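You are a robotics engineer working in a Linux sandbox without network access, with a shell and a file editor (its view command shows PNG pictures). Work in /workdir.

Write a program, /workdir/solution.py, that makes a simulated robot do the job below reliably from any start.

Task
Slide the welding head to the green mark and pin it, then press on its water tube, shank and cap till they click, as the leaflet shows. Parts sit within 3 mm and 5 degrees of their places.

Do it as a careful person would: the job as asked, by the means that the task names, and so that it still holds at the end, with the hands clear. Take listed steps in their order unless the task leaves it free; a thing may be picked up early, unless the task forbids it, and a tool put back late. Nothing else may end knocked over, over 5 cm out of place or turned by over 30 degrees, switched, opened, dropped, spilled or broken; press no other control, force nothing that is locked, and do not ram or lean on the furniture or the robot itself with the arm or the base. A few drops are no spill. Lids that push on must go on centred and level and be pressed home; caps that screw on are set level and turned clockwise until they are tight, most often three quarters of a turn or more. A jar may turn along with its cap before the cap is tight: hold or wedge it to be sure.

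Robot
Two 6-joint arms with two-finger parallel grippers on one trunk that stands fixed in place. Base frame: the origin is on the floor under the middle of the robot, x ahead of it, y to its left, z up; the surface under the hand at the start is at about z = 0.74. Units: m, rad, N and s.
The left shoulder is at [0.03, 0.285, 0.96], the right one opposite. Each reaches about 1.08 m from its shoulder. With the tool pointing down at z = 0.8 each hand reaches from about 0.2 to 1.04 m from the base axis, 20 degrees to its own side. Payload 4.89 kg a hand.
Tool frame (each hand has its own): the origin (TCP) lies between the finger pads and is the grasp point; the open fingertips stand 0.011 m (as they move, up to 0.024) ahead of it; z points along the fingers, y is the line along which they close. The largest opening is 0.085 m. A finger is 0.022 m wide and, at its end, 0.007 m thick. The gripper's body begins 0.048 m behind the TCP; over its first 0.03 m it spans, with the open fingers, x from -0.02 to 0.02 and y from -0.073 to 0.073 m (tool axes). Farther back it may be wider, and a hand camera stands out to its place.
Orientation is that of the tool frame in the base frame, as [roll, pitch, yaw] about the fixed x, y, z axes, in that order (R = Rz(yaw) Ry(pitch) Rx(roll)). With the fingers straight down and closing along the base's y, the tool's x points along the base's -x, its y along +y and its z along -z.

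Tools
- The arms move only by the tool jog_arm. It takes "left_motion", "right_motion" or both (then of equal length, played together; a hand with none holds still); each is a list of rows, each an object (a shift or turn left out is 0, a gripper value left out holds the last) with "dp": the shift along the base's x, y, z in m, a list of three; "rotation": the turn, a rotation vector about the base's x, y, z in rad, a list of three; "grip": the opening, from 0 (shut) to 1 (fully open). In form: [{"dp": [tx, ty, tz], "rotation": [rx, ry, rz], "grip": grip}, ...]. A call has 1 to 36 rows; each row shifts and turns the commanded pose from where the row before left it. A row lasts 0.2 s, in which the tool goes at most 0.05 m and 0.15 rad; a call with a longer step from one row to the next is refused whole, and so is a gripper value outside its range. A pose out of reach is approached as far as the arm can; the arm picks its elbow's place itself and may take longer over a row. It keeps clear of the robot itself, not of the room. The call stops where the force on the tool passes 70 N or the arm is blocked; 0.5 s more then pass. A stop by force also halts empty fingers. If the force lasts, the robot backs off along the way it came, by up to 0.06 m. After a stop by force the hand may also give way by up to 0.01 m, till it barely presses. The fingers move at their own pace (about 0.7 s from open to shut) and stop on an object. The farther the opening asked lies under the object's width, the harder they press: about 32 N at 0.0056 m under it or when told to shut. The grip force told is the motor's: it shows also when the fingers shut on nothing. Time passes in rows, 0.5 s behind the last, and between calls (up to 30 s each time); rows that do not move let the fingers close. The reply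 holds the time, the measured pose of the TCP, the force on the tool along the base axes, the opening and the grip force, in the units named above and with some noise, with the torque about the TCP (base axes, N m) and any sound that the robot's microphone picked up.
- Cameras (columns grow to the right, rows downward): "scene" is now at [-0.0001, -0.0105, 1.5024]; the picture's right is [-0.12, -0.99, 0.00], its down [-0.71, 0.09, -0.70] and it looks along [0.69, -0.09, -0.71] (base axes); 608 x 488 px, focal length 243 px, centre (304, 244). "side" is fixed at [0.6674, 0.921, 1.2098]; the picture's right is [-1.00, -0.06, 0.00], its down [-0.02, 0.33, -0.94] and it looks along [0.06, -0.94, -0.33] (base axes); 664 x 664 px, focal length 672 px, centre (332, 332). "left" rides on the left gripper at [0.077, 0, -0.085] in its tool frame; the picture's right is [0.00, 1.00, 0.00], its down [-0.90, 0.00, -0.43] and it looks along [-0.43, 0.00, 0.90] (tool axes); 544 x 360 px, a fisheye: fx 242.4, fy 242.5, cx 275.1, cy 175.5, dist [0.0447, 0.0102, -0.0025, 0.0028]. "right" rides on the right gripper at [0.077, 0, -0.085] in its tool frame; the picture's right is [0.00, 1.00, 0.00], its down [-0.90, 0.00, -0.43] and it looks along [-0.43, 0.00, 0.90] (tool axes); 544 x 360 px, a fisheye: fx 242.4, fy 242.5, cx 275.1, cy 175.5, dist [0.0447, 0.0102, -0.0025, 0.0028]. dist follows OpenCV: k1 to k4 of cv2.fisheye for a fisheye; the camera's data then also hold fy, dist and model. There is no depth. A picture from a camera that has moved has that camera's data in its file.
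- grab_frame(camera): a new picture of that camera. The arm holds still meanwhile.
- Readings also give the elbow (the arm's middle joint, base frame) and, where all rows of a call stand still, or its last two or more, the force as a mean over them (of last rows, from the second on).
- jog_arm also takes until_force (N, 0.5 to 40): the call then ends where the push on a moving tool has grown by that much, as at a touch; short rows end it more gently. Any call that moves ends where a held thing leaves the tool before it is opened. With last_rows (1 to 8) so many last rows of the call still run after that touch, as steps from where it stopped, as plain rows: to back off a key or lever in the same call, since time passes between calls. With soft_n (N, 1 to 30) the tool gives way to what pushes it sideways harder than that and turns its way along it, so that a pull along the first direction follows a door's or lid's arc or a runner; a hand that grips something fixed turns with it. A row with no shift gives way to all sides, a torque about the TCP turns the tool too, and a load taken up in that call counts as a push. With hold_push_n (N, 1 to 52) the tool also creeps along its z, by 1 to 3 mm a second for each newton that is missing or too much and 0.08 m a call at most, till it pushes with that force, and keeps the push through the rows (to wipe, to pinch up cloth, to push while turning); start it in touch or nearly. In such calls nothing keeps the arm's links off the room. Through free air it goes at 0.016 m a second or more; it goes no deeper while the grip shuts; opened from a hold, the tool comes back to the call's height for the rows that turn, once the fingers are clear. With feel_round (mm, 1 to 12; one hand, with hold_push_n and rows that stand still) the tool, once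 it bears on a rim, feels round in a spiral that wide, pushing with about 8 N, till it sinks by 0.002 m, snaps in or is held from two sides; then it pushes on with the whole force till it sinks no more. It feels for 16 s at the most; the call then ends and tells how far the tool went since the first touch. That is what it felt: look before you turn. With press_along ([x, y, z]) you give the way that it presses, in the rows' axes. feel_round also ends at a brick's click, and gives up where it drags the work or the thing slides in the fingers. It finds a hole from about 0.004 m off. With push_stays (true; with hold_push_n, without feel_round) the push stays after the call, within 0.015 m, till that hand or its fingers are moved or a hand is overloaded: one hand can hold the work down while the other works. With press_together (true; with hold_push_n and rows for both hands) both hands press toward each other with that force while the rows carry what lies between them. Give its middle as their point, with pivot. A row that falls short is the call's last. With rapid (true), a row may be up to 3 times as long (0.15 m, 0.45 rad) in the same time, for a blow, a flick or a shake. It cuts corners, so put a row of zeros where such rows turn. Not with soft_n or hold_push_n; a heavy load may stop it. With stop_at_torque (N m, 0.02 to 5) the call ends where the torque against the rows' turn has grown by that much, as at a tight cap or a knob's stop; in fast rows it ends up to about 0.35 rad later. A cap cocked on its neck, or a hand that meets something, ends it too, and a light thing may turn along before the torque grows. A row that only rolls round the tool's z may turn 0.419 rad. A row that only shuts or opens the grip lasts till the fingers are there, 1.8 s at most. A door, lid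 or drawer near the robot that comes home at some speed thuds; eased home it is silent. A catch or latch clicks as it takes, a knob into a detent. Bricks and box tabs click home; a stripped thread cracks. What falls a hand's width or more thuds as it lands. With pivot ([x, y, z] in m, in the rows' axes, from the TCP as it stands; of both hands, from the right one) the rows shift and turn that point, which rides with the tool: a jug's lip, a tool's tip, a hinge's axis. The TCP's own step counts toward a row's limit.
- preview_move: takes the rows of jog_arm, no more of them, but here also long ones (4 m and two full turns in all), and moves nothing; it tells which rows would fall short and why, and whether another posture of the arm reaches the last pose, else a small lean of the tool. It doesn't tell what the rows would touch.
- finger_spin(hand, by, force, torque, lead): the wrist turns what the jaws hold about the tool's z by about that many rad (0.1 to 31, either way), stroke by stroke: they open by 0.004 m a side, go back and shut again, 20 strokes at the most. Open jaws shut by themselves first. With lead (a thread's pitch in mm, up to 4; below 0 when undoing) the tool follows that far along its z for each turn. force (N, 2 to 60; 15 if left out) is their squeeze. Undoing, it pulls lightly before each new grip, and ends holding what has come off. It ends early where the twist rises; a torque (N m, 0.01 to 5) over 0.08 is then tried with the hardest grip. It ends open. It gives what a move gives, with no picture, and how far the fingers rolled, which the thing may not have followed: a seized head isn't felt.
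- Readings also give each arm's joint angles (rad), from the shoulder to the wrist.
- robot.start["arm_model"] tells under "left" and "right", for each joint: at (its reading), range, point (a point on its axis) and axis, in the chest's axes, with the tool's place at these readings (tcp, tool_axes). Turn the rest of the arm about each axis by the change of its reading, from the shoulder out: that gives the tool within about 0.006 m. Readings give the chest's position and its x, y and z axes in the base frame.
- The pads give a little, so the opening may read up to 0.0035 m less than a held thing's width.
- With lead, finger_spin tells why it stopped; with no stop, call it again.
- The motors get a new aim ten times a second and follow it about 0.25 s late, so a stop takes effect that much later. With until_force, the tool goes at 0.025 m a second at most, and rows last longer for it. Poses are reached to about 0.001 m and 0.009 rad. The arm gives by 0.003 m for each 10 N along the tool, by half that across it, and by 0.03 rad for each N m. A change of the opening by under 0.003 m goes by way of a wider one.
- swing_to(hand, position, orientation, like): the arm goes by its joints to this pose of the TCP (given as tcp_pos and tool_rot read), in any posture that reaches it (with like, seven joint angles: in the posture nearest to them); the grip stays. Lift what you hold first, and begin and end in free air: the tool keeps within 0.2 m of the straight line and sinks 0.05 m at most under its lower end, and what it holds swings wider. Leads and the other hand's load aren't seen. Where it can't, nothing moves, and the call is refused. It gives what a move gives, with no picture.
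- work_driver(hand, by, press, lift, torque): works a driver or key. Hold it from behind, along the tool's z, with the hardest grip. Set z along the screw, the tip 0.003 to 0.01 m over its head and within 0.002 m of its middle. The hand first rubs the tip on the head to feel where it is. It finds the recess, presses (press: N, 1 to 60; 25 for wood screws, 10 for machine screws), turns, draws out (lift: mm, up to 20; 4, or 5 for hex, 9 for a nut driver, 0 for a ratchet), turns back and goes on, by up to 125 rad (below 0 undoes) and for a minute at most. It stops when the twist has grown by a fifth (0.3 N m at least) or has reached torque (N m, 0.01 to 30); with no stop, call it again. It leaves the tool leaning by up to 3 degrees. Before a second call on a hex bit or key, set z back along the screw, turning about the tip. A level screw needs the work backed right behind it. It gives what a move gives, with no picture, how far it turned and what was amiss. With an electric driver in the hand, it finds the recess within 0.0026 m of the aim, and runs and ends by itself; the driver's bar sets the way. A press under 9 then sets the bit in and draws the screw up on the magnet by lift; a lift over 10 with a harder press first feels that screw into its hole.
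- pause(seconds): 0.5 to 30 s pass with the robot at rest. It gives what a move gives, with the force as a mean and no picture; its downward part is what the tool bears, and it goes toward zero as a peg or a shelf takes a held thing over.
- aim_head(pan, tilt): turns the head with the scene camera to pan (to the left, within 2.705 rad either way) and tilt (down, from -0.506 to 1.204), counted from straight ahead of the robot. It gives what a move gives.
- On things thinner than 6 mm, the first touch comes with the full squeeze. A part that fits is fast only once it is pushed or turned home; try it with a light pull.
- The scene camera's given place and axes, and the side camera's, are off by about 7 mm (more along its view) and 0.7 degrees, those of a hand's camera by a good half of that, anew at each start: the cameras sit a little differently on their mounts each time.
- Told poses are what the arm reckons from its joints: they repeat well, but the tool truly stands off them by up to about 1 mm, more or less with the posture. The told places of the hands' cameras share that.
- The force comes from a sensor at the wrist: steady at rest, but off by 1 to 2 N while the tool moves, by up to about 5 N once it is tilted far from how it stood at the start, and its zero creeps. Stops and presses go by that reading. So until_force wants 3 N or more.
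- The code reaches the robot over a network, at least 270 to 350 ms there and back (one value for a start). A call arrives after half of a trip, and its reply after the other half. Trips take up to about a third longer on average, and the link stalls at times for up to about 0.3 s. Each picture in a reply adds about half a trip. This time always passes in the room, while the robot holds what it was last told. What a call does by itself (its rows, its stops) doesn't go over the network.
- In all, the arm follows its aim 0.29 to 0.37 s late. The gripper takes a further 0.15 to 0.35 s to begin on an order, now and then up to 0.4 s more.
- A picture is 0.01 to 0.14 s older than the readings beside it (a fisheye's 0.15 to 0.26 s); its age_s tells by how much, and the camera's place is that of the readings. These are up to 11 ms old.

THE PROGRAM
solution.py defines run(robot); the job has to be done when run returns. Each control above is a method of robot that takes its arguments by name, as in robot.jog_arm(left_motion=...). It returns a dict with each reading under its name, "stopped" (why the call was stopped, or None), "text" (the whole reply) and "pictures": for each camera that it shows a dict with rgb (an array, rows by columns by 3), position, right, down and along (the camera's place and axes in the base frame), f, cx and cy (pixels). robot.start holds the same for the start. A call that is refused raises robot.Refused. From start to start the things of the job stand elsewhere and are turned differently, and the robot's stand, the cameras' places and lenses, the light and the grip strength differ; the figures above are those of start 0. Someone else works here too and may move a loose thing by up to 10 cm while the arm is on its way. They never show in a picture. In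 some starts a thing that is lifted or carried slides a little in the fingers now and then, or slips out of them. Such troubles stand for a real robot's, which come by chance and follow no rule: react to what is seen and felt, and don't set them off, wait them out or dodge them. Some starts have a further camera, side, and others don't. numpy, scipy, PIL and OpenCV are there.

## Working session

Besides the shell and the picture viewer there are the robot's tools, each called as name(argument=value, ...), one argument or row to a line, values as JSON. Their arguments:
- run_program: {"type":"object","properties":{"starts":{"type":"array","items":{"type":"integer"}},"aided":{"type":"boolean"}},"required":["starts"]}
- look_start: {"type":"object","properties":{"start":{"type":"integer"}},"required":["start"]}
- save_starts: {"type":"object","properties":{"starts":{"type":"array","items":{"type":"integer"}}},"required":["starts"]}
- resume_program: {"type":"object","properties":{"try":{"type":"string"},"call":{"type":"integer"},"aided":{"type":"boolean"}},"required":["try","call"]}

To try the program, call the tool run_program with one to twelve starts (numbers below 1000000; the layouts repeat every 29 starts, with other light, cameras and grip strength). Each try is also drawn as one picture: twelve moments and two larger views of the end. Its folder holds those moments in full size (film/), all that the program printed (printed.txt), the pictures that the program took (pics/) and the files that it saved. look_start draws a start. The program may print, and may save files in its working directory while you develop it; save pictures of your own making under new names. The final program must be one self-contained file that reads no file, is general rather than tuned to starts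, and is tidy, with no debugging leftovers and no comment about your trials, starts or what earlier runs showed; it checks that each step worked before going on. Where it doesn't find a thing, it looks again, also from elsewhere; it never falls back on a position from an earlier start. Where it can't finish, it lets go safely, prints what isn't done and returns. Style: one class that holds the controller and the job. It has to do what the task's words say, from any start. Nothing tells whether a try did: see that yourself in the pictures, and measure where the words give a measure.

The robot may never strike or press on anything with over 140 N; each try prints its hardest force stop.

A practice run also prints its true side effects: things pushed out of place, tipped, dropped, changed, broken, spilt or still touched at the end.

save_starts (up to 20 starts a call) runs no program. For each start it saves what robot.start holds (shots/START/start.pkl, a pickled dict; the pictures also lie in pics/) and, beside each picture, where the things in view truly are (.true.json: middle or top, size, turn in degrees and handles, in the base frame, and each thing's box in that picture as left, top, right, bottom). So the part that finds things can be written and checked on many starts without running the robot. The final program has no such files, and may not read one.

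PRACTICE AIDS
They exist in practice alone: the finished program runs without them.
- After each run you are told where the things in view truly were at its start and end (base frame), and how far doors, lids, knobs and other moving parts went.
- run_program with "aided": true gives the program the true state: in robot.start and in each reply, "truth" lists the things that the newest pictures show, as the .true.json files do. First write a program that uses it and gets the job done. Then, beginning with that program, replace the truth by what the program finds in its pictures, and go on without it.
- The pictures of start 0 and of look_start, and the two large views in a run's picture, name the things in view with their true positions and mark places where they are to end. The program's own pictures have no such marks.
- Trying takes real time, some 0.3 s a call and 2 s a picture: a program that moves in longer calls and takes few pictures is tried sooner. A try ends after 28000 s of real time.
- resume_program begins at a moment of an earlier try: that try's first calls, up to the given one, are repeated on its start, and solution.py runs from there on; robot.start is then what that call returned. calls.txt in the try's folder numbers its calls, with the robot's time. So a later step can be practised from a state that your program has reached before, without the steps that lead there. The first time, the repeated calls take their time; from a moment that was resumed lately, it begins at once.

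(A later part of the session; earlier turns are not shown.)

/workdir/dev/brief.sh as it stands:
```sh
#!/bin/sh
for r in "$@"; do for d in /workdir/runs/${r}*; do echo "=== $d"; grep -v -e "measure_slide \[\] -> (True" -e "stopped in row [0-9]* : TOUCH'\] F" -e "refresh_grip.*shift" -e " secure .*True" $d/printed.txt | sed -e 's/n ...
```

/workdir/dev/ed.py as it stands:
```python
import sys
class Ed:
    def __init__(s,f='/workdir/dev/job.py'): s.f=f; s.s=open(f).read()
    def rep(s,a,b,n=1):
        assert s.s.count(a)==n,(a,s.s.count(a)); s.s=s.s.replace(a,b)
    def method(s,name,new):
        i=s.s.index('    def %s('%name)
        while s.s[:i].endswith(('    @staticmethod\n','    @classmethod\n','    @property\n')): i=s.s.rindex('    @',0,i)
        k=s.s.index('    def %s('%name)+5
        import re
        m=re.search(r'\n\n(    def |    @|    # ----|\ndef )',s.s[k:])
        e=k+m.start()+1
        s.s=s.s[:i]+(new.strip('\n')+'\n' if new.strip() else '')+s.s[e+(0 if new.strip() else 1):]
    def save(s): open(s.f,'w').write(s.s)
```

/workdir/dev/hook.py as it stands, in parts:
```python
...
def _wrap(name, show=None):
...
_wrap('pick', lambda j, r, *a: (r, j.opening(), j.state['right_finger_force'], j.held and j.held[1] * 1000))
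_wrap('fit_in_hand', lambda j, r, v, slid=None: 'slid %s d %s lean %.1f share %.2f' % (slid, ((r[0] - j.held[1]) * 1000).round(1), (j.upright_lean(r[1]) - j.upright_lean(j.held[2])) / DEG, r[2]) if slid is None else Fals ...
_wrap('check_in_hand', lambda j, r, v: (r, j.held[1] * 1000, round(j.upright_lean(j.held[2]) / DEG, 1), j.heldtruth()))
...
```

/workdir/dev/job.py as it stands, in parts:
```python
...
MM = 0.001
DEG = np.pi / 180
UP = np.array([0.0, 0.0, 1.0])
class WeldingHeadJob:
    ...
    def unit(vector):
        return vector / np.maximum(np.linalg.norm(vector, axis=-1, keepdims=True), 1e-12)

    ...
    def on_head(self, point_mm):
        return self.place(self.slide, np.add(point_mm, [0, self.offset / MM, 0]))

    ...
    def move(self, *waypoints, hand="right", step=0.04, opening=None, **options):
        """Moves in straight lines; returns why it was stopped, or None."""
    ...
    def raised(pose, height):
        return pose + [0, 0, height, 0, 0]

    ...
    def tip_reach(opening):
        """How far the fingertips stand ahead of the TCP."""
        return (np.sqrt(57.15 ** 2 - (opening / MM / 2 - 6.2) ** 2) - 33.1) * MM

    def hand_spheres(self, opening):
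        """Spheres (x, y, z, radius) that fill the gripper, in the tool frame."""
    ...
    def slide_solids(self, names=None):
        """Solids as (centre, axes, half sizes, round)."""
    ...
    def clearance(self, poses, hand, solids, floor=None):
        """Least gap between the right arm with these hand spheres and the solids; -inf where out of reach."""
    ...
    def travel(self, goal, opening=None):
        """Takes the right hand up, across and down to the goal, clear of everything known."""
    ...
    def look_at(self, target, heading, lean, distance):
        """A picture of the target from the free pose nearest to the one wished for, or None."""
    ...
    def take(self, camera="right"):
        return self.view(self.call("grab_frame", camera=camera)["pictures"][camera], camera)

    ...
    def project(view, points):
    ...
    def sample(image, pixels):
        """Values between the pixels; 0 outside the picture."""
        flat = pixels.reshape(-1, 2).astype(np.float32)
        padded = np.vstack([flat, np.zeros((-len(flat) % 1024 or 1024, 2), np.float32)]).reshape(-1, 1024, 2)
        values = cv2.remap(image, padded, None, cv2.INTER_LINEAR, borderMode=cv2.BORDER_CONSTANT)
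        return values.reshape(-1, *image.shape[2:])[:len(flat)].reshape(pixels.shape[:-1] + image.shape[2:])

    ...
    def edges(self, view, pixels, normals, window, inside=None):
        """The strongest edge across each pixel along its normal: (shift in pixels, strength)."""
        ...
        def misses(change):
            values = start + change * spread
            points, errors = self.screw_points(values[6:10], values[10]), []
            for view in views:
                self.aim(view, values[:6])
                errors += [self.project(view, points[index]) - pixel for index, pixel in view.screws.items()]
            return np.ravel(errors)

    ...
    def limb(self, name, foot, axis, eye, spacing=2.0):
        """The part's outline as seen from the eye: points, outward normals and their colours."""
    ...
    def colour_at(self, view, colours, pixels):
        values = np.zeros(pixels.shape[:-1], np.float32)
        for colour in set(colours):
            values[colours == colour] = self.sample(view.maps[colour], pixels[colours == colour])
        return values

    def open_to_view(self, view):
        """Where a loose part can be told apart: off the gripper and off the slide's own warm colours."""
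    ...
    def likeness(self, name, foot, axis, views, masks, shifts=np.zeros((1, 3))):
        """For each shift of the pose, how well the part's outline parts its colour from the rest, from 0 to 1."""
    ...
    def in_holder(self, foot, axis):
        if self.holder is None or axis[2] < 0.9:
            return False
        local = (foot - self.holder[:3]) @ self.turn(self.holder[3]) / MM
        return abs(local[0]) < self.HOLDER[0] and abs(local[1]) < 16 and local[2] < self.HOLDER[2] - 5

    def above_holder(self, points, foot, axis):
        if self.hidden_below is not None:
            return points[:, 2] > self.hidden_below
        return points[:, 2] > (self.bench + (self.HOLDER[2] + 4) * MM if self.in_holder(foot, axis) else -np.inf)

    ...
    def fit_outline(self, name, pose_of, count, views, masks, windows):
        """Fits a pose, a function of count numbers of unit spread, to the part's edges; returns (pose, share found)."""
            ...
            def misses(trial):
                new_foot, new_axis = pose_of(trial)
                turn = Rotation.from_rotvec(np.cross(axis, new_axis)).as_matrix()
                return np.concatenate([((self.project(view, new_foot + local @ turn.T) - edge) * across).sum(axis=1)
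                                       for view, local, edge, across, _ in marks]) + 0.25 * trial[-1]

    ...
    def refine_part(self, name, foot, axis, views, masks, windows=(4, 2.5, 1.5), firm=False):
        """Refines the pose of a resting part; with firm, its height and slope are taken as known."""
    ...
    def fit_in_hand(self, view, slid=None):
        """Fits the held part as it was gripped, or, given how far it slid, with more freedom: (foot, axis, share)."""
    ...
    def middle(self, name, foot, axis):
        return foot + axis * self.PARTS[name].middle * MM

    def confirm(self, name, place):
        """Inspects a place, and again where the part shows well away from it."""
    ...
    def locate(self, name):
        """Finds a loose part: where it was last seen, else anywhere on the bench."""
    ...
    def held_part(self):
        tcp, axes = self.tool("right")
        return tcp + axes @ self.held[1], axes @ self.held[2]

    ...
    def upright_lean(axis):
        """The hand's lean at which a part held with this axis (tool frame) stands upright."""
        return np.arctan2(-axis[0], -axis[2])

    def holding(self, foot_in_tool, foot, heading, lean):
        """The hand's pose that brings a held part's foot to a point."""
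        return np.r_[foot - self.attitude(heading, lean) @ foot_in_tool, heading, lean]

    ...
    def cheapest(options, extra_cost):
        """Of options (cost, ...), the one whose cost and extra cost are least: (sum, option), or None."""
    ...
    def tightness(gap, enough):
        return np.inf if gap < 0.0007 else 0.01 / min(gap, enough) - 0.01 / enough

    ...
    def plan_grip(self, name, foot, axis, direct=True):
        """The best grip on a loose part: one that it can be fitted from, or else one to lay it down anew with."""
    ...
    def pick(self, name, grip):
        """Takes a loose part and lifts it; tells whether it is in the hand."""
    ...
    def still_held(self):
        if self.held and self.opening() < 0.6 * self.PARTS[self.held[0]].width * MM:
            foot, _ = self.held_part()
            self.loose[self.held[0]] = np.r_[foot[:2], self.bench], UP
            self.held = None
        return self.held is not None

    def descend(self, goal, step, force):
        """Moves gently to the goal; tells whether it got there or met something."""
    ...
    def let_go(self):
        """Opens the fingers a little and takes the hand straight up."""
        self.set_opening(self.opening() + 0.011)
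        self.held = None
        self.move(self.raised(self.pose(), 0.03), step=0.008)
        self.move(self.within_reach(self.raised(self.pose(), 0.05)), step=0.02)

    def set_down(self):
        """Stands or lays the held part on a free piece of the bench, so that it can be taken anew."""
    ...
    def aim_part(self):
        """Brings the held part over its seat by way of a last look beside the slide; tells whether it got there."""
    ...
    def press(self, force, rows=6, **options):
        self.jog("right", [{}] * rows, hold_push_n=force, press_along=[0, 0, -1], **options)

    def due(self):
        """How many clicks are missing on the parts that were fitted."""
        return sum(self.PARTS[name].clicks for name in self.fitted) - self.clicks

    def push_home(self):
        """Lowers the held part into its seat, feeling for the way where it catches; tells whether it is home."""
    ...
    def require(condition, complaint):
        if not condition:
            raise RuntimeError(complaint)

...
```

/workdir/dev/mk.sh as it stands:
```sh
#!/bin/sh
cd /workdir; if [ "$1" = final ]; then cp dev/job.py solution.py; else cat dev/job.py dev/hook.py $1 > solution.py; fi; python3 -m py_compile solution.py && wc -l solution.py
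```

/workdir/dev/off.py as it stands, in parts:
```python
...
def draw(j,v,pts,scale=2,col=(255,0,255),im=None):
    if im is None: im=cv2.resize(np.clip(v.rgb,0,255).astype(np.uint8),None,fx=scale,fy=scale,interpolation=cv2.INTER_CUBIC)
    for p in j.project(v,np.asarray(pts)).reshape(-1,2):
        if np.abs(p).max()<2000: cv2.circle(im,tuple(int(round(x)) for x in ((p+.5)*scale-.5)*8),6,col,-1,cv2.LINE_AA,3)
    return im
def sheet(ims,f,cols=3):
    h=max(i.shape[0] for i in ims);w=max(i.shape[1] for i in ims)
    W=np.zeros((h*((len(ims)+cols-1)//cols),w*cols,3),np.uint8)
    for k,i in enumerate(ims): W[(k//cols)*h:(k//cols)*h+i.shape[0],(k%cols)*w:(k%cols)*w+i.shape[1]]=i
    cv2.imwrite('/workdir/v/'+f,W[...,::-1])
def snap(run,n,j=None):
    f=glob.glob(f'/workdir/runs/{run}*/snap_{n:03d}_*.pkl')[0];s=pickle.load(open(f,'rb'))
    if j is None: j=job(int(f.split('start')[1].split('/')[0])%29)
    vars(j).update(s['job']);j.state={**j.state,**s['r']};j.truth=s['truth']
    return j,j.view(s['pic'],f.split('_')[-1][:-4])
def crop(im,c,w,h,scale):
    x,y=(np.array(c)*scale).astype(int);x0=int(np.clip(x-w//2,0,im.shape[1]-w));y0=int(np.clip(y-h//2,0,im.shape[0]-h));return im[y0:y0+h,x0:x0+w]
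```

View /workdir/v/a.png

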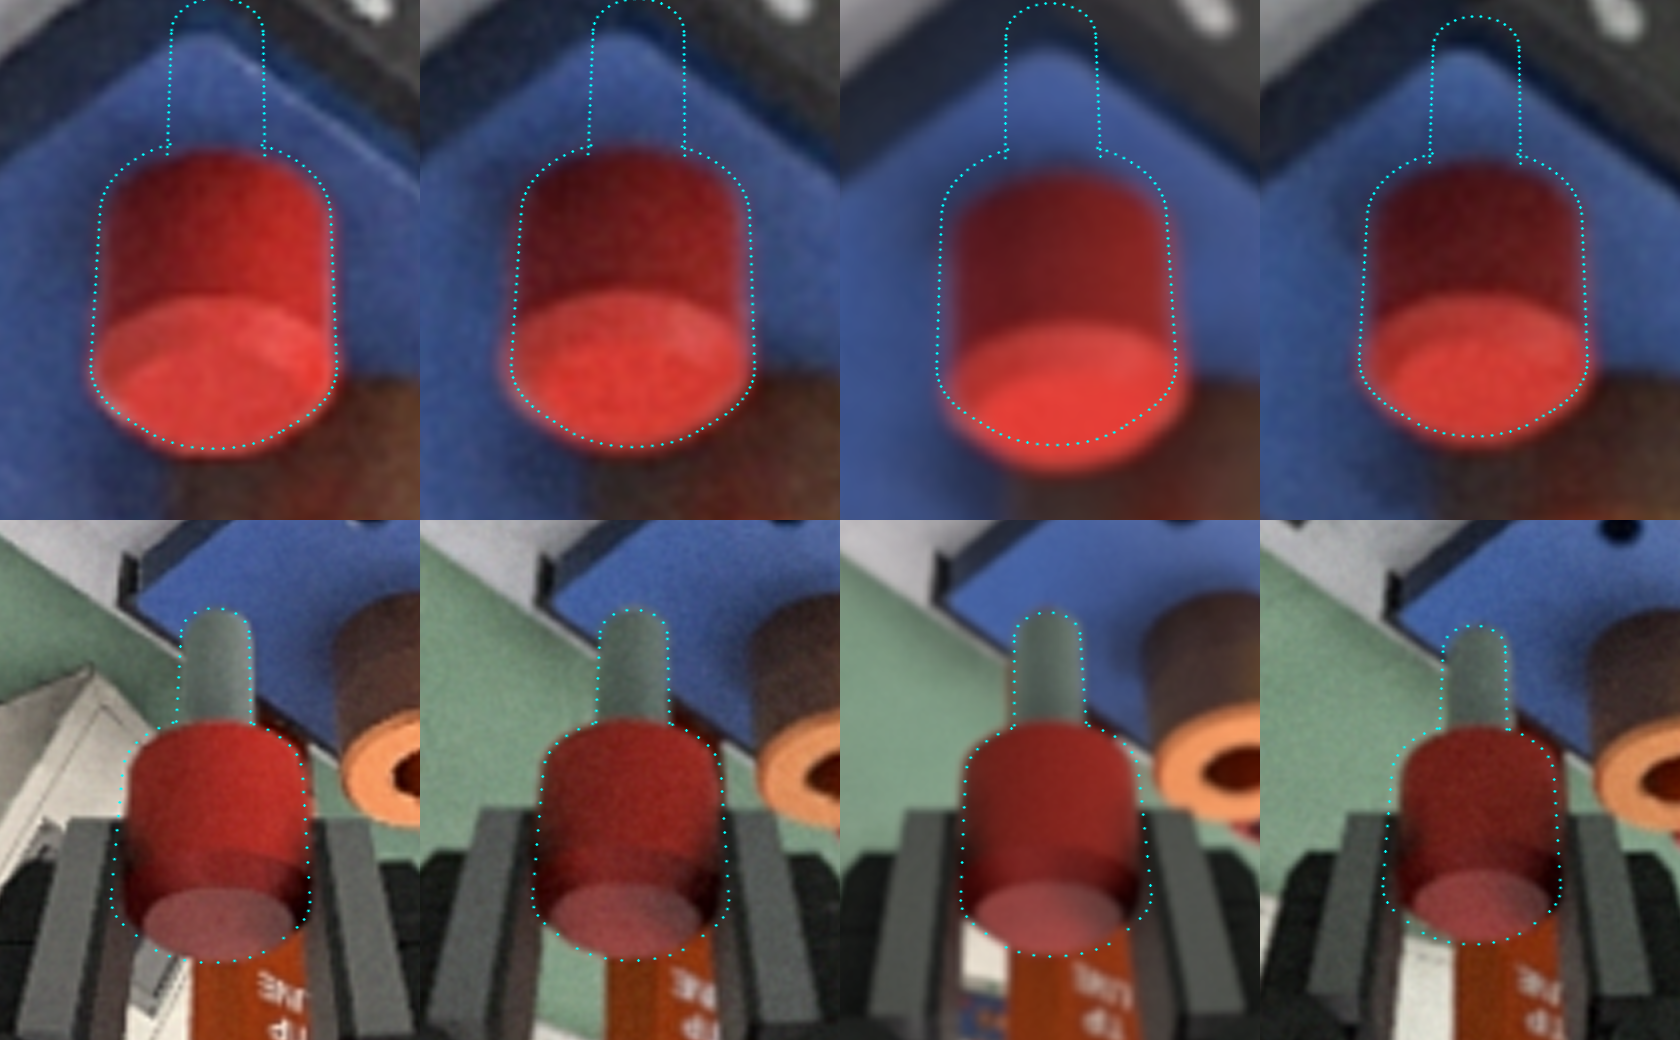

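```bash
cd /workdir; sed -n 1,32p runs/018_start2/printed.txt | sed -e 's/np.float64//g; s/array//g' | cut -c1-330
```

```text
  22.0 c9  find_slide [] -> ([[0, 1, 4, 5], [0, 3, 4, 5], [1, 2, 3, 4, 5], [0, 1, 4, 5]], ([0.7643, 0.0493, 0.7397, 0.0009]), (0.05), ([-3.72  , -3.8104,  8.0691, -2.3865, -3.1287, -4.2953]), 'leaflet', ([0.8707, 0.2911, 0.7397, 0.3349])) (pic 4, cpu 2.2)
  22.0 c9  spot_mark [] -> -1.741063993760778e-05 (pic 4, cpu 0.0)
  30.0 c14  survey [] -> pin [ 0.719 -0.305  0.765] t0 err [ 0.  -0.4  0.1] t0 | tube [ 0.643 -0.196  0.78 ] t1 err [-0.3 -1.1 -0.3] t0 | shank [ 0.947 -0.049  0.788] t0 err [-0.5 -0.2 -0.4] t0 | cap [ 0.862 -0.207  0.75 ] t0 err [-0.8 -0.8 -0.4] t0 holder [ 0.6425 -0.1966  0.7397 -1.4488] (pic 6, cpu 4.8)
  38.0 c16   measure_slide [] -> (True, [0, 1, 3, 5], ([0.7644, 0.0494, 0.7395, 0.001 ]), (0.0501)) (pic 7, cpu 0.0)
  51.8 c21   measure_slide [] -> (True, [0, 1, 3, 4, 5], ([0.7645, 0.0494, 0.7394, 0.0012]), (-0.0008)) (pic 8, cpu 0.0)
  53.5 c23   measure_slide [] -> (True, [0, 1, 3, 4, 5], ([0.7646, 0.0494, 0.7393, 0.0013]), (-0.0011)) (pic 9, cpu 0.0)
  55.2 c25   measure_slide [] -> (True, [0, 1, 3, 4, 5], ([0.7646, 0.0494, 0.7393, 0.0014]), (-0.0005)) (pic 10, cpu 0.0)
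  59.4 c28   measure_slide [] -> (True, [0, 1, 3, 4, 5], ([0.7646, 0.0494, 0.7393, 0.0014]), (-0.0003)) (pic 11, cpu 0.0)
  64.0 c29  slide_head [] -> 0.0505 (pic 11, cpu 0.4)
  71.2 c33   inspect ['pin'] -> (True, 'pin [ 0.719 -0.305  0.765] t0 err [-0.  -0.4  0.3] t0 | tube [ 0.643 -0.196  0.779] t0 err [-0.4 -0.7 -0.6] t0 | shank [ 0.947 -0.049  0.788] t0 err [-0.5 -0.2 -0.4] t0 | cap [ 0.863 -0.206  0.749] t0 err [ 0.1 -0.5 -0.7] t0 holder [ 0.6407 -0.1933  0.7393 -1.4644]') (pic 13, cpu 2.3)
  71.2 c33   plan_grip ['pin'] -> head 10 lean 20 h 39 open 43 cost 0.4 (pic 13, cpu 0.1)
  76.4 c35    refresh_grip ['pin'] -> shift [ 0.2 -0.3 -0.1] (pic 14, cpu 0.0)
  81.1 c37    refresh_grip ['pin'] -> shift [ 1.3  0.6 -0.3] (pic 15, cpu 0.0)
  87.6 c40   pick ['pin'] -> (True, 0.0227, 30.2, ([17.9767, -0.    , 60.0446])) (pic 15, cpu 0.1)
  91.8 c42    pic 16 true-believed [-0.5 -0.8  0.6] tilt 1 / 0.1
  91.8 c42    measure_slide [] -> (True, [1, 3, 4, 5], ([0.7646, 0.0491, 0.7394, 0.0011]), (0.0004)) (pic 16, cpu 0.0)
  91.8 c42     fit_in_hand [] -> slid None d [-0.2 -0.6  0.3] lean -0.2 share 0.63 (pic 16, cpu 0.0)
  91.8 c42    check_in_hand [] -> (np.True_, ([16.8101, -0.5794, 61.0724]), (18.3), 'true-believed [-1.5 -1.   1.2] tilt 1 / 1.4') (pic 16, cpu 0.1)
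  94.8 c43   aim_part [] -> (True, 'foot-seat [ 0.4 -0.6 49. ]', ([45., 19.])) (pic 16, cpu 0.2)
 102.6 c49    . {'until_force': 4} ['stopped in row 6 : TOUCH'] F [1.5, 0.0, 1.5] w 0.0227 foot-seat [ 0.6 -0.  27.7]
 104.2 c50    . {'until_force': 4} ['stopped in row 4 : TOUCH'] F [2.2, -0.7, 1.7] w 0.0227 foot-seat [ 1.1  0.2 26.2]
 105.8 c51    . {'until_force': 4} ['stopped in row 4 : TOUCH'] F [0.9, -0.3, 0.8] w 0.0227 foot-seat [ 0.9  0.3 25.3]
 115.2 c52    . {'hold_push_n': 8, 'feel_round': 4} ['the right tool went since the first touch: [0.0014, 0.0034, 0.0001]', 'stopped in row 5 : it sank and bears again, or is held from two sides'] F [-0.2, -1.4, 2.6] w 0.0224 foot-seat [2.7 2.8 0.1]
 116.9 c53    . {'until_force': 4} ['stopped in row 5 : TOUCH'] F [0.4, -0.6, 1.6] w 0.0224 foot-seat [2.6 2.8 0. ]
 119.1 c54    . {'hold_push_n': 6} [] F [-1.0, -1.2, 6.5] w 0.0224 foot-seat [2.6 2.7 0. ]
 119.1 c54   push_home [] -> (True, 'foot-seat [2.6 2.7 0. ]') (pic 16, cpu 0.0)
 127.1 c59    seen_on_seat ['pin'] -> 0.00375 (pic 17, cpu 0.0)
 139.0 c62     . {'until_force': 4} ['stopped in row 31 : TOUCH'] F [0.3, 0.7, 0.8] w 0.0 
 140.7 c63     . {'until_force': 4} ['stopped in row 4 : TOUCH'] F [0.2, 1.0, 0.5] w 0.0 
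 143.3 c64     . {'hold_push_n': 10} [] F [-2.3, -1.2, 10.0] w 0.0 
 145.7 c65    press_top ['pin'] -> None (pic 17, cpu 0.1)
 149.7 c68    seen_on_seat ['pin'] -> 0.0032500000000000003 (pic 18, cpu 0.1)
```

```bash
cd /workdir/dev; cat > t7.py <<'E'
from off import *
ims=[]
for run,n in (('018_start0',19),('018_start1',14),('018_start2',16),('018_start3',15)):
    j,v=snap(run,n)
    tcp,ax=v.tool
    for slid in (None,0):
        r=j.fit_in_hand(v,slid);print(run,slid,(r[0]-j.held[1])*1000,(j.upright_lean(r[1])-j.upright_lean(j.held[2]))/DEG,r[2])
        f,a=tcp+ax@r[0],ax@r[1]
        pts,nr,col=j.limb('pin',f,a,v.eye,2.0)
        px=j.project(v,pts);ac=j.unit(j.project(v,pts+0.0005*nr)-px)
        sh,st=j.edges(v,px,ac,1.5,lambda l:j.colour_at(v,col,l))
        S=6
        im=draw(j,v,pts,S,(0,255,255))
        fr=j.sample(v.free,px)>.9
        for p,q,s,u,c in zip(px,px+sh[:,None]*ac,st,fr,col):
            if u: cv2.circle(im,tuple(((q+.5)*S-.5).round().astype(int).tolist()),2,(255,255,0) if s>(28 if c=='steel' else 14) else (255,0,255),-1)
        ims.append(crop(im,j.project(v,pts).mean(0),420,620,S))
sheet(ims,'a.png',4)
E
python3 t7.py; grep -h heard ../runs/0*/printed.txt | grep -o "heard[^']*" | sort | uniq -c
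```

```text
018_start0 None [-0.3556  0.8134  0.2097] -0.19583125031129228 0.8679245119259527
018_start0 0 [-0.5343  0.8064  0.5835] 0.011191054652203995 0.8679245119259527
018_start1 None [ 0.118  -0.1076  0.176 ] 0.14539880196096636 0.8695651984877131
018_start1 0 [ 4.2617  0.194  -2.2262] 5.676366416067782 0.8444444256790128
018_start2 None [-0.1708 -0.6022  0.3296] -0.2093130828716544 0.6279069621416986
018_start2 0 [-1.009  -0.5805  0.9968] -1.0096708710800748 0.6511627755543541
018_start3 None [-0.1059  1.2787  0.3472] -0.12448815280458778 0.8333333179012349
018_start3 0 [-0.8403  1.3075  1.1178] -0.5183713963867436 0.7692307544378701
      4 heard: pop
     19 heard: snap
```

View /workdir/v/a.png

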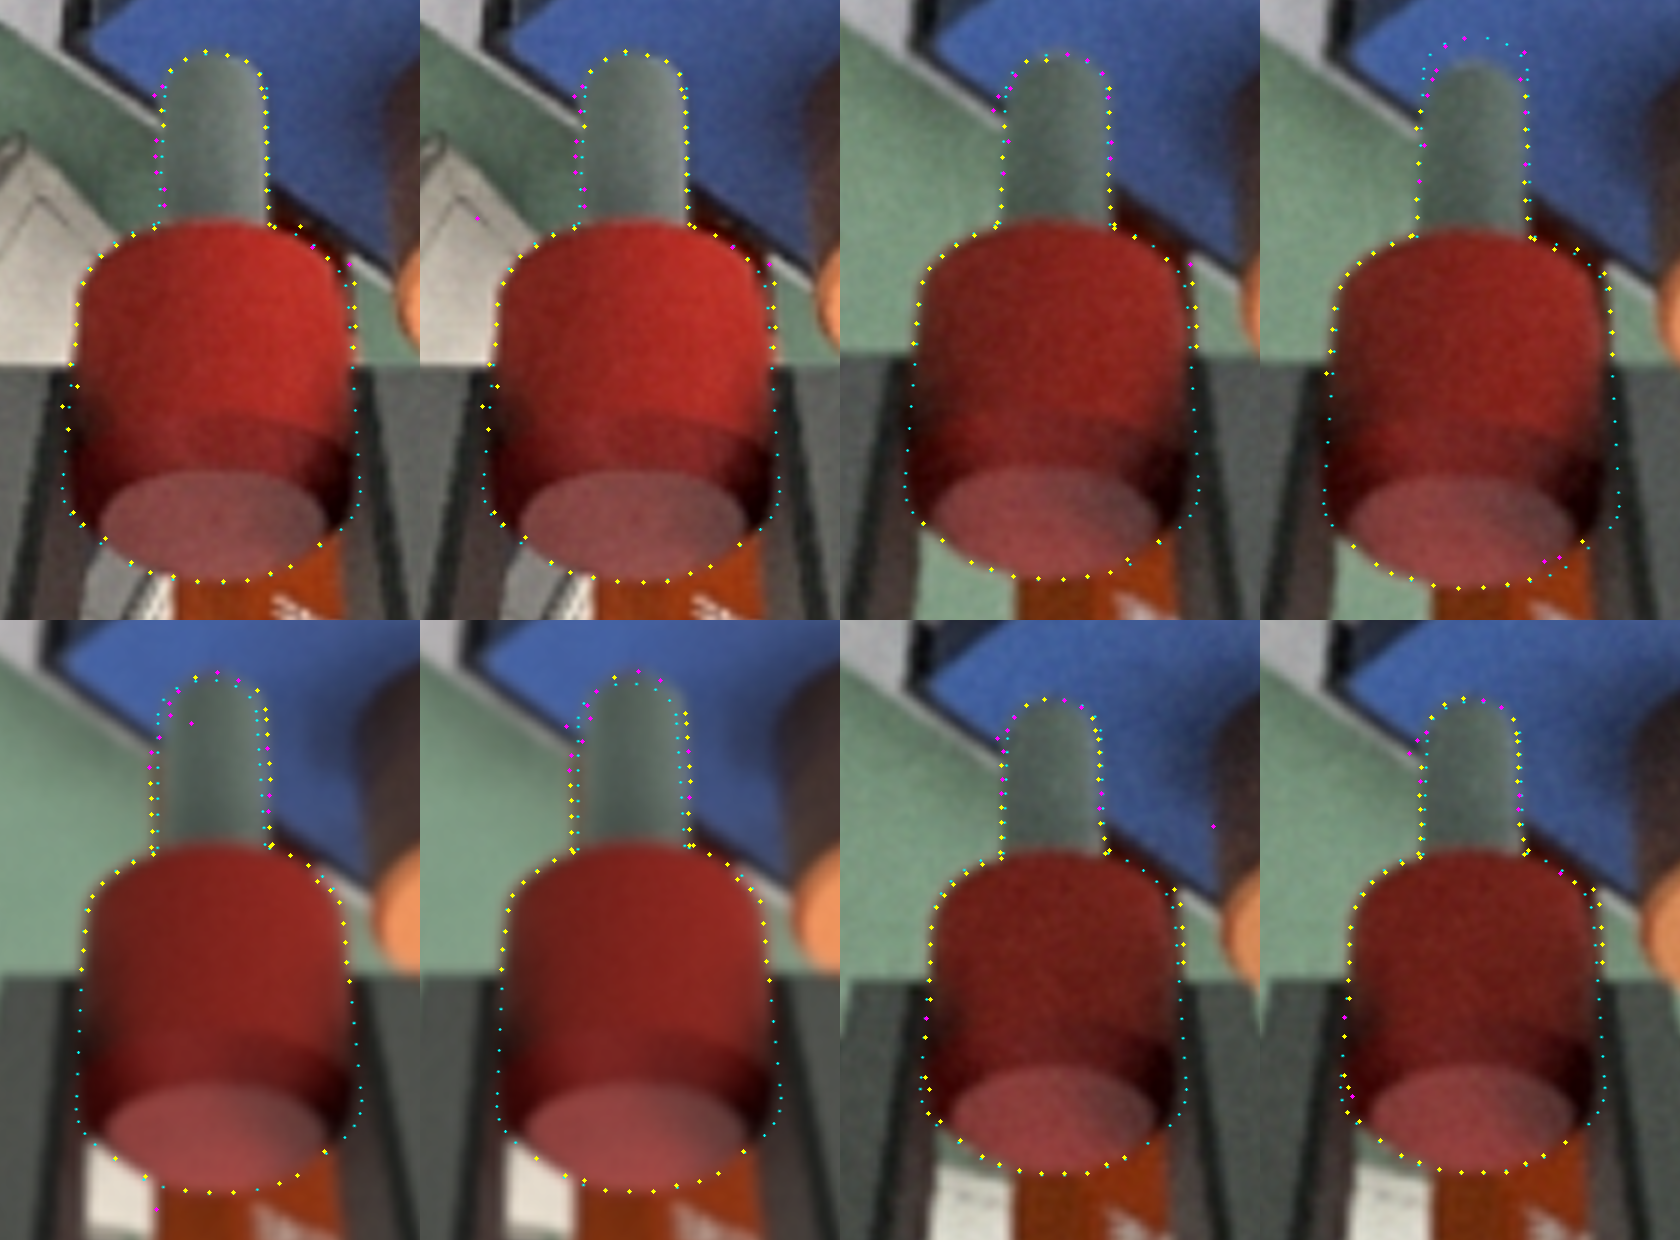

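```bash
cd /workdir/dev; cp job.py job_v1.py; cat > p1.py <<'E'
from ed import Ed
e=Ed()
e.rep('''    # seat: where the foot ends, from the socket's axis; entry: height of the foot where it first meets its mate.
''','''    # seat: where the foot ends, from the socket's axis; entry: height of the foot where it first meets its mate;
    # sunk: how much of it does not show once it is there; press: the push that takes it home, in N.
''')
e.rep('''grips=(34, 39), seat=(-22.3, -45, 10.5), entry=39.5, press=6, clicks=False),''','''grips=(34, 39),
            seat=(-22, -45, 10.5), entry=39.5, sunk=28.8, press=6, clicks=False),''')
e.rep('''grips=(38, 46, 54), seat=(0, 0, 60), entry=81, press=7, clicks=True),''','''grips=(38, 46, 54),
            seat=(0, 0, 60), entry=81, sunk=27, press=7, clicks=True),''')
e.rep('''grips=(38, 46, 54), seat=(0, 0, 62), entry=128, press=12, clicks=True),''','''grips=(38, 46, 54),
            seat=(0, 0, 62), entry=128, sunk=31, press=12, clicks=True),''')
e.rep('''grips=(4.5, 7), seat=(0, 0, 149), entry=159, press=12, clicks=True),''','''grips=(4.5, 7),
            seat=(0, 0, 149), entry=159, sunk=3, press=12, clicks=True),''')
e.rep('''        self.hidden_below = None
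        self.done = []''','''        self.done = []''')
e.rep("shown = self.above_holder(points, foot, axis)","shown = points[:, 2] > self.hidden_up_to(name, foot, axis)")
e.rep('''                usable = (colours != "hex") & self.above_holder(points, foot, axis) & (self.sample(mask, pixels) > 0.9)
''','''                usable = (colours != "hex") & (self.sample(mask, pixels) > 0.9)
                usable &= points[:, 2] > self.hidden_up_to(name, foot, axis)
''')
e.method('above_holder','''
    def on_seat(self, name, foot, axis):
        shift = foot - self.seat(name)
        return axis[2] > 0.9 and np.linalg.norm(shift[:2]) < 0.004 and abs(shift[2]) < 0.02

    def hidden_up_to(self, name, foot, axis):
        """The height up to which a part is sunk in its seat or in the holder."""
        if self.on_seat(name, foot, axis):
            return self.seat(name)[2] + self.PARTS[name].sunk * MM
        return self.bench + (self.HOLDER[2] + 4) * MM if self.in_holder(foot, axis) else -np.inf
''')
e.rep("share = (np.abs(misses(values)) < 1).sum() / total","share = np.exp(-0.5 * misses(values) ** 2).sum() / total")
e.method('fit_in_hand','''
    def fit_in_hand(self, view, slid, spread):
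        """Fits the held part from a guess of how far it slid; spread is (along, across, tilt): (foot, axis, share)."""
        (name, foot, axis), (tcp, axes) = self.held, view.tool
        length = self.PARTS[name].outline[-1][0] * MM
        pivot = foot + axis * np.clip(([0, 0, 0.012] - foot) @ axis, 0, 0.6 * length if name == "cap" else length)
        along, across, tilt = np.multiply(spread, [MM, MM, DEG])

        def pose_of(values):
            turn = Rotation.from_rotvec([values[4] * 0.4 * DEG, values[3] * tilt, 0])
            shift = (values[0] * along - slid * MM) * axis + values[1] * across * np.cross(axis, [0, 1, 0])
            new_foot = pivot + turn.apply(foot + shift - pivot) + [0, values[2] * 0.6 * MM, 0]
            return tcp + axes @ new_foot, axes @ turn.apply(axis)

        windows = (3, 1.5) if along < MM else (6, 3, 1.5)
        (new_foot, new_axis), share = self.fit_outline(name, pose_of, 5, [view], [view.free], windows)
        return (new_foot - tcp) @ axes, self.unit(new_axis @ axes * [1, 0, 1]), share
''')
e.method('check_in_hand','''
    def check_in_hand(self, view):
        """Measures how the part sits between the pads now, taking the plainest change that fits; tells if it could."""
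        changes = [(0, (0.7, 0.5, 1.2), 0)]
        changes += [(slid, (4, 0.5, 1.2), 0.05) for slid in (0, 4, 8, 13, 19, -4)]
        changes += [(slid, (4, 1.5, 6), 0.17) for slid in (0, 6, 13)]
        fits = [(*self.fit_in_hand(view, slid, spread), doubt) for slid, spread, doubt in changes]
        foot, axis, share, _ = max(fits, key=lambda fit: fit[2] - fit[3])
        if share > 0.5:
            self.held = self.held[0], foot, axis
        return share > 0.5
''')
e.method('press_top','''
    def press_top(self, name):
        """Presses a part on its seat with the shut fingertips; returns how far over its seat it is felt, or None."""
        part = self.PARTS[name]
        top = self.seat(name) + UP * part.outline[-1][0] * MM
        tip, hand = np.array([0, 0, self.tip_reach(0)]), self.hand_spheres(0)
        solids, rise = self.slide_solids(), None
        options = [(lean / 10 + abs(turn) / 60, self.holding(tip, top, self.slide[3] + turn * DEG, lean * DEG))
                   for lean in range(0, 36, 5) for turn in range(-30, 91, 15)]
        plan = self.cheapest(options, lambda pose: self.tightness(self.clearance([pose], hand, solids), 0.006))
        if plan is not None and self.travel(self.raised(plan[1][1], 0.03), 0.0):
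            pose = self.raised(plan[1][1], part.outline[-2][1] * MM * np.tan(plan[1][1][4]))
            if not self.descend(self.raised(pose, -0.006), 0.001, 4):
                self.press(part.press + 4, 8)
                rise = self.pose()[2] - pose[2]
            self.move(self.raised(self.pose(), 0.05), step=0.01)
        return rise
''')
e.method('seen_on_seat','''
    def seen_on_seat(self, name):
        """How far over its seat the part shows, or None where it does not stand there."""
        seat, rises = self.seat(name), np.arange(-0.002, 0.0151, 0.0005)
        for heading in (45, -40, 80):
            view = self.look_at(self.middle(name, seat, UP), self.slide[3] + heading * DEG, 25 * DEG, 0.2)
            if view is not None:
                scores = self.likeness(name, seat, UP, [view], [view.free], np.outer(rises, UP))
                if scores.max() > 0.5:
                    return rises[scores > scores.max() - 0.02].mean()
        return None
''')
e.method('fit_part','''
    def fit_part(self, name):
        """One go at taking a part to its seat; tells whether it sits there."""
        if not self.locate(name):
            self.require(self.secure(name) or name in self.loose, f"the {name} was not found")
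            return name in self.fitted
        grip = self.plan_grip(name, *self.loose[name])
        turn_over = grip is None
        if turn_over:
            grip = self.plan_grip(name, *self.loose[name], direct=False)
            self.require(grip is not None, f"there is no room to take the {name}")
        if not self.pick(name, grip):
            return False
        del self.loose[name]
        for _ in range(0 if turn_over else 3):
            if not self.aim_part():
                break
            if self.push_home() or not self.still_held():
                self.let_go()
                return self.secure(name)
            self.move(self.raised(self.pose(), self.on_head([0, 0, self.PARTS[name].entry + 15])[2]
                                  - self.held_part()[0][2]), step=0.005)
        if self.still_held():
            self.set_down()
        return False
''')
e.method('secure','''
    def secure(self, name):
        """Checks a part on its seat and presses it from above until it is home; tells whether it is."""
        self.fitted.append(name)
        rise = self.seen_on_seat(name)
        for presses in range(3):
            if rise is None:
                break
            if rise < 0.0025 and self.due() <= 0:
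                self.loose.pop(name, None)
                return True
            self.loose[name] = self.seat(name) + rise * UP, UP
            rise = self.press_top(name) if presses < 2 else None
        self.fitted.pop()
        return False
''')
e.rep('''        if name in self.loose and self.confirm(name, self.middle(name, *self.loose[name])):
            return True
''','''        if name in self.loose and (self.on_seat(name, *self.loose[name])
                                   or self.confirm(name, self.middle(name, *self.loose[name]))):
            return True
''')
e.rep('''        view = self.take()
        foot, axis = self.refine_part(name, *self.loose[name], [view], [self.open_to_view(view)], firm=True)
''','''        if self.on_seat(name, *self.loose[name]):
            return grip
        view = self.take()
        foot, axis = self.refine_part(name, *self.loose[name], [view], [self.open_to_view(view)], firm=True)
''')
e.save()
E
python3 p1.py
python3 - <<'E'
import re
s=open('/workdir/dev/hook.py').read()
i=s.index("_wrap('fit_in_hand'");k=s.index('\n',i)
s=s[:i]+"_wrap('fit_in_hand', lambda j, r, v, slid, sp: 'd %s lean %.1f share %.2f' % (((r[0] - j.held[1]) * 1000).round(1), (j.upright_lean(r[1]) - j.upright_lean(j.held[2])) / DEG, r[2]) if sp[0] < 1 else False)"+s[k:]
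open('/workdir/dev/hook.py','w').write(s)
E
cat > t8.py <<'E'
from off import *
for run,n,name in (('018_start0',20,'pin'),('018_start1',15,'pin'),('018_start2',17,'pin'),('018_start3',16,'pin'),('018_start0',26,'tube'),('018_start1',27,'shank'),('018_start3',34,'cap')):
    j,v=snap(run,n);j.look_at=lambda *a:v
    print(run,name,j.seen_on_seat(name))
for run,ns in (('018_start0',(19,25,31,41)),('018_start1',(14,20,26,32)),('018_start2',(16,)),('018_start3',(15,21,27,33))):
  for n in ns:
    j,v=snap(run,n);h=j.held
    ch=[(0, (0.7, 0.5, 1.2))]+[(s,(4,.5,1.2)) for s in (0,4,8,13,19,-4)]+[(s,(4,1.5,6)) for s in (0,6,13)]
    sh=[j.fit_in_hand(v,*c)[2] for c in ch]
    j.check_in_hand(v);print(run,h[0],np.round(sh,2),((j.held[1]-h[1])*1000).round(1),round((j.upright_lean(j.held[2])-j.upright_lean(h[2]))/DEG,1))
E
python3 t8.py
```

```text
018_start0 pin 0.0017500000000000003
018_start1 pin 0.0015
018_start2 pin 0.00375
018_start3 pin 0.0022500000000000003
018_start0 tube -0.0005
018_start1 shank -0.00025
018_start3 cap -0.00025
018_start0 pin [0.85 0.84 0.84 0.48 0.44 0.32 0.85 0.83 0.55 0.44] [-0.3  0.8  0.2] -0.2
018_start0 tube [0.8  0.8  0.81 0.85 0.93 0.89 0.86 0.8  0.86 0.93] [ 5.6  0.4 11.8] 1.0
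018_start0 shank [0.87 0.85 0.86 0.49 0.34 0.3  0.77 0.87 0.68 0.54] [0.7 0.4 0.2] 0.2
018_start0 cap [0.91 0.91 0.91 0.35 0.23 0.24 0.91 0.92 0.27 0.29] [-0.3  0.6 -0.5] 0.1
018_start1 pin [0.86 0.86 0.86 0.48 0.35 0.38 0.85 0.81 0.51 0.42] [ 0.1 -0.1  0.2] 0.1
018_start1 tube [0.89 0.94 0.93 0.73 0.67 0.67 0.93 0.93 0.72 0.67] [-0.  -1.2 -0.3] 0.2
018_start1 shank [0.82 0.84 0.7  0.26 0.36 0.4  0.84 0.85 0.69 0.37] [-1.1 -0.6  0.5] -1.3
018_start1 cap [0.97 0.97 0.97 0.19 0.18 0.   0.97 0.94 0.3  0.28] [-0.4  0.  -0.1] -0.3
018_start2 pin [0.73 0.75 0.77 0.37 0.36 0.26 0.75 0.76 0.4  0.38] [-0.1 -0.6  0.3] -0.1
018_start3 pin [0.82 0.77 0.74 0.41 0.41 0.27 0.77 0.76 0.71 0.43] [-0.1  1.3  0.4] -0.1
018_start3 tube [0.82 0.78 0.81 0.63 0.6  0.57 0.73 0.78 0.77 0.6 ] [ 0.1  1.1 -0.2] 0.2
018_start3 shank [0.92 0.91 0.78 0.75 0.34 0.28 0.42 0.92 0.81 0.28] [-0.1  0.5  0.3] -0.2
018_start3 cap [0.93 0.93 0.93 0.3  0.22 0.   0.93 0.93 0.92 0.36] [0.2 0.7 0.4] -0.1
```

```bash
cd /workdir/dev; sed -i 's/if rise < 0.0025 and self.due() <= 0:/if rise < 0.0028 and self.due() <= 0:/' job.py; ./mk.sh
cat > brief.sh <<'E'
#!/bin/sh
# only what is out of the ordinary
for r in "$@"; do for d in /workdir/runs/${r}*; do echo "=== $d"; grep -v -e "measure_slide \[\] -> (True" -e "stopped in row [0-9]* : TOUCH'\] F" -e "refresh_grip.*shift" -e " secure .*True" -e "fit_part.*True" -e " inspect .*-> (True" -e " pic [0-9]* true" -e "fit_in_hand" -e "aim_part.*(True" -e "spot_mark" -e " pick .*(True" -e "{'hold_push_n': [0-9]*} \[\] F" -e "heard: snap" -e find_slide $d/printed.txt | sed -e 's/np.float64//g; s/array//g; s/np.True_/T/g; s/, cpu [0-9.]*//; s/  */ /g' | cut -c1-${W:-200}; done; done
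E
```

```text
1580 solution.py
```

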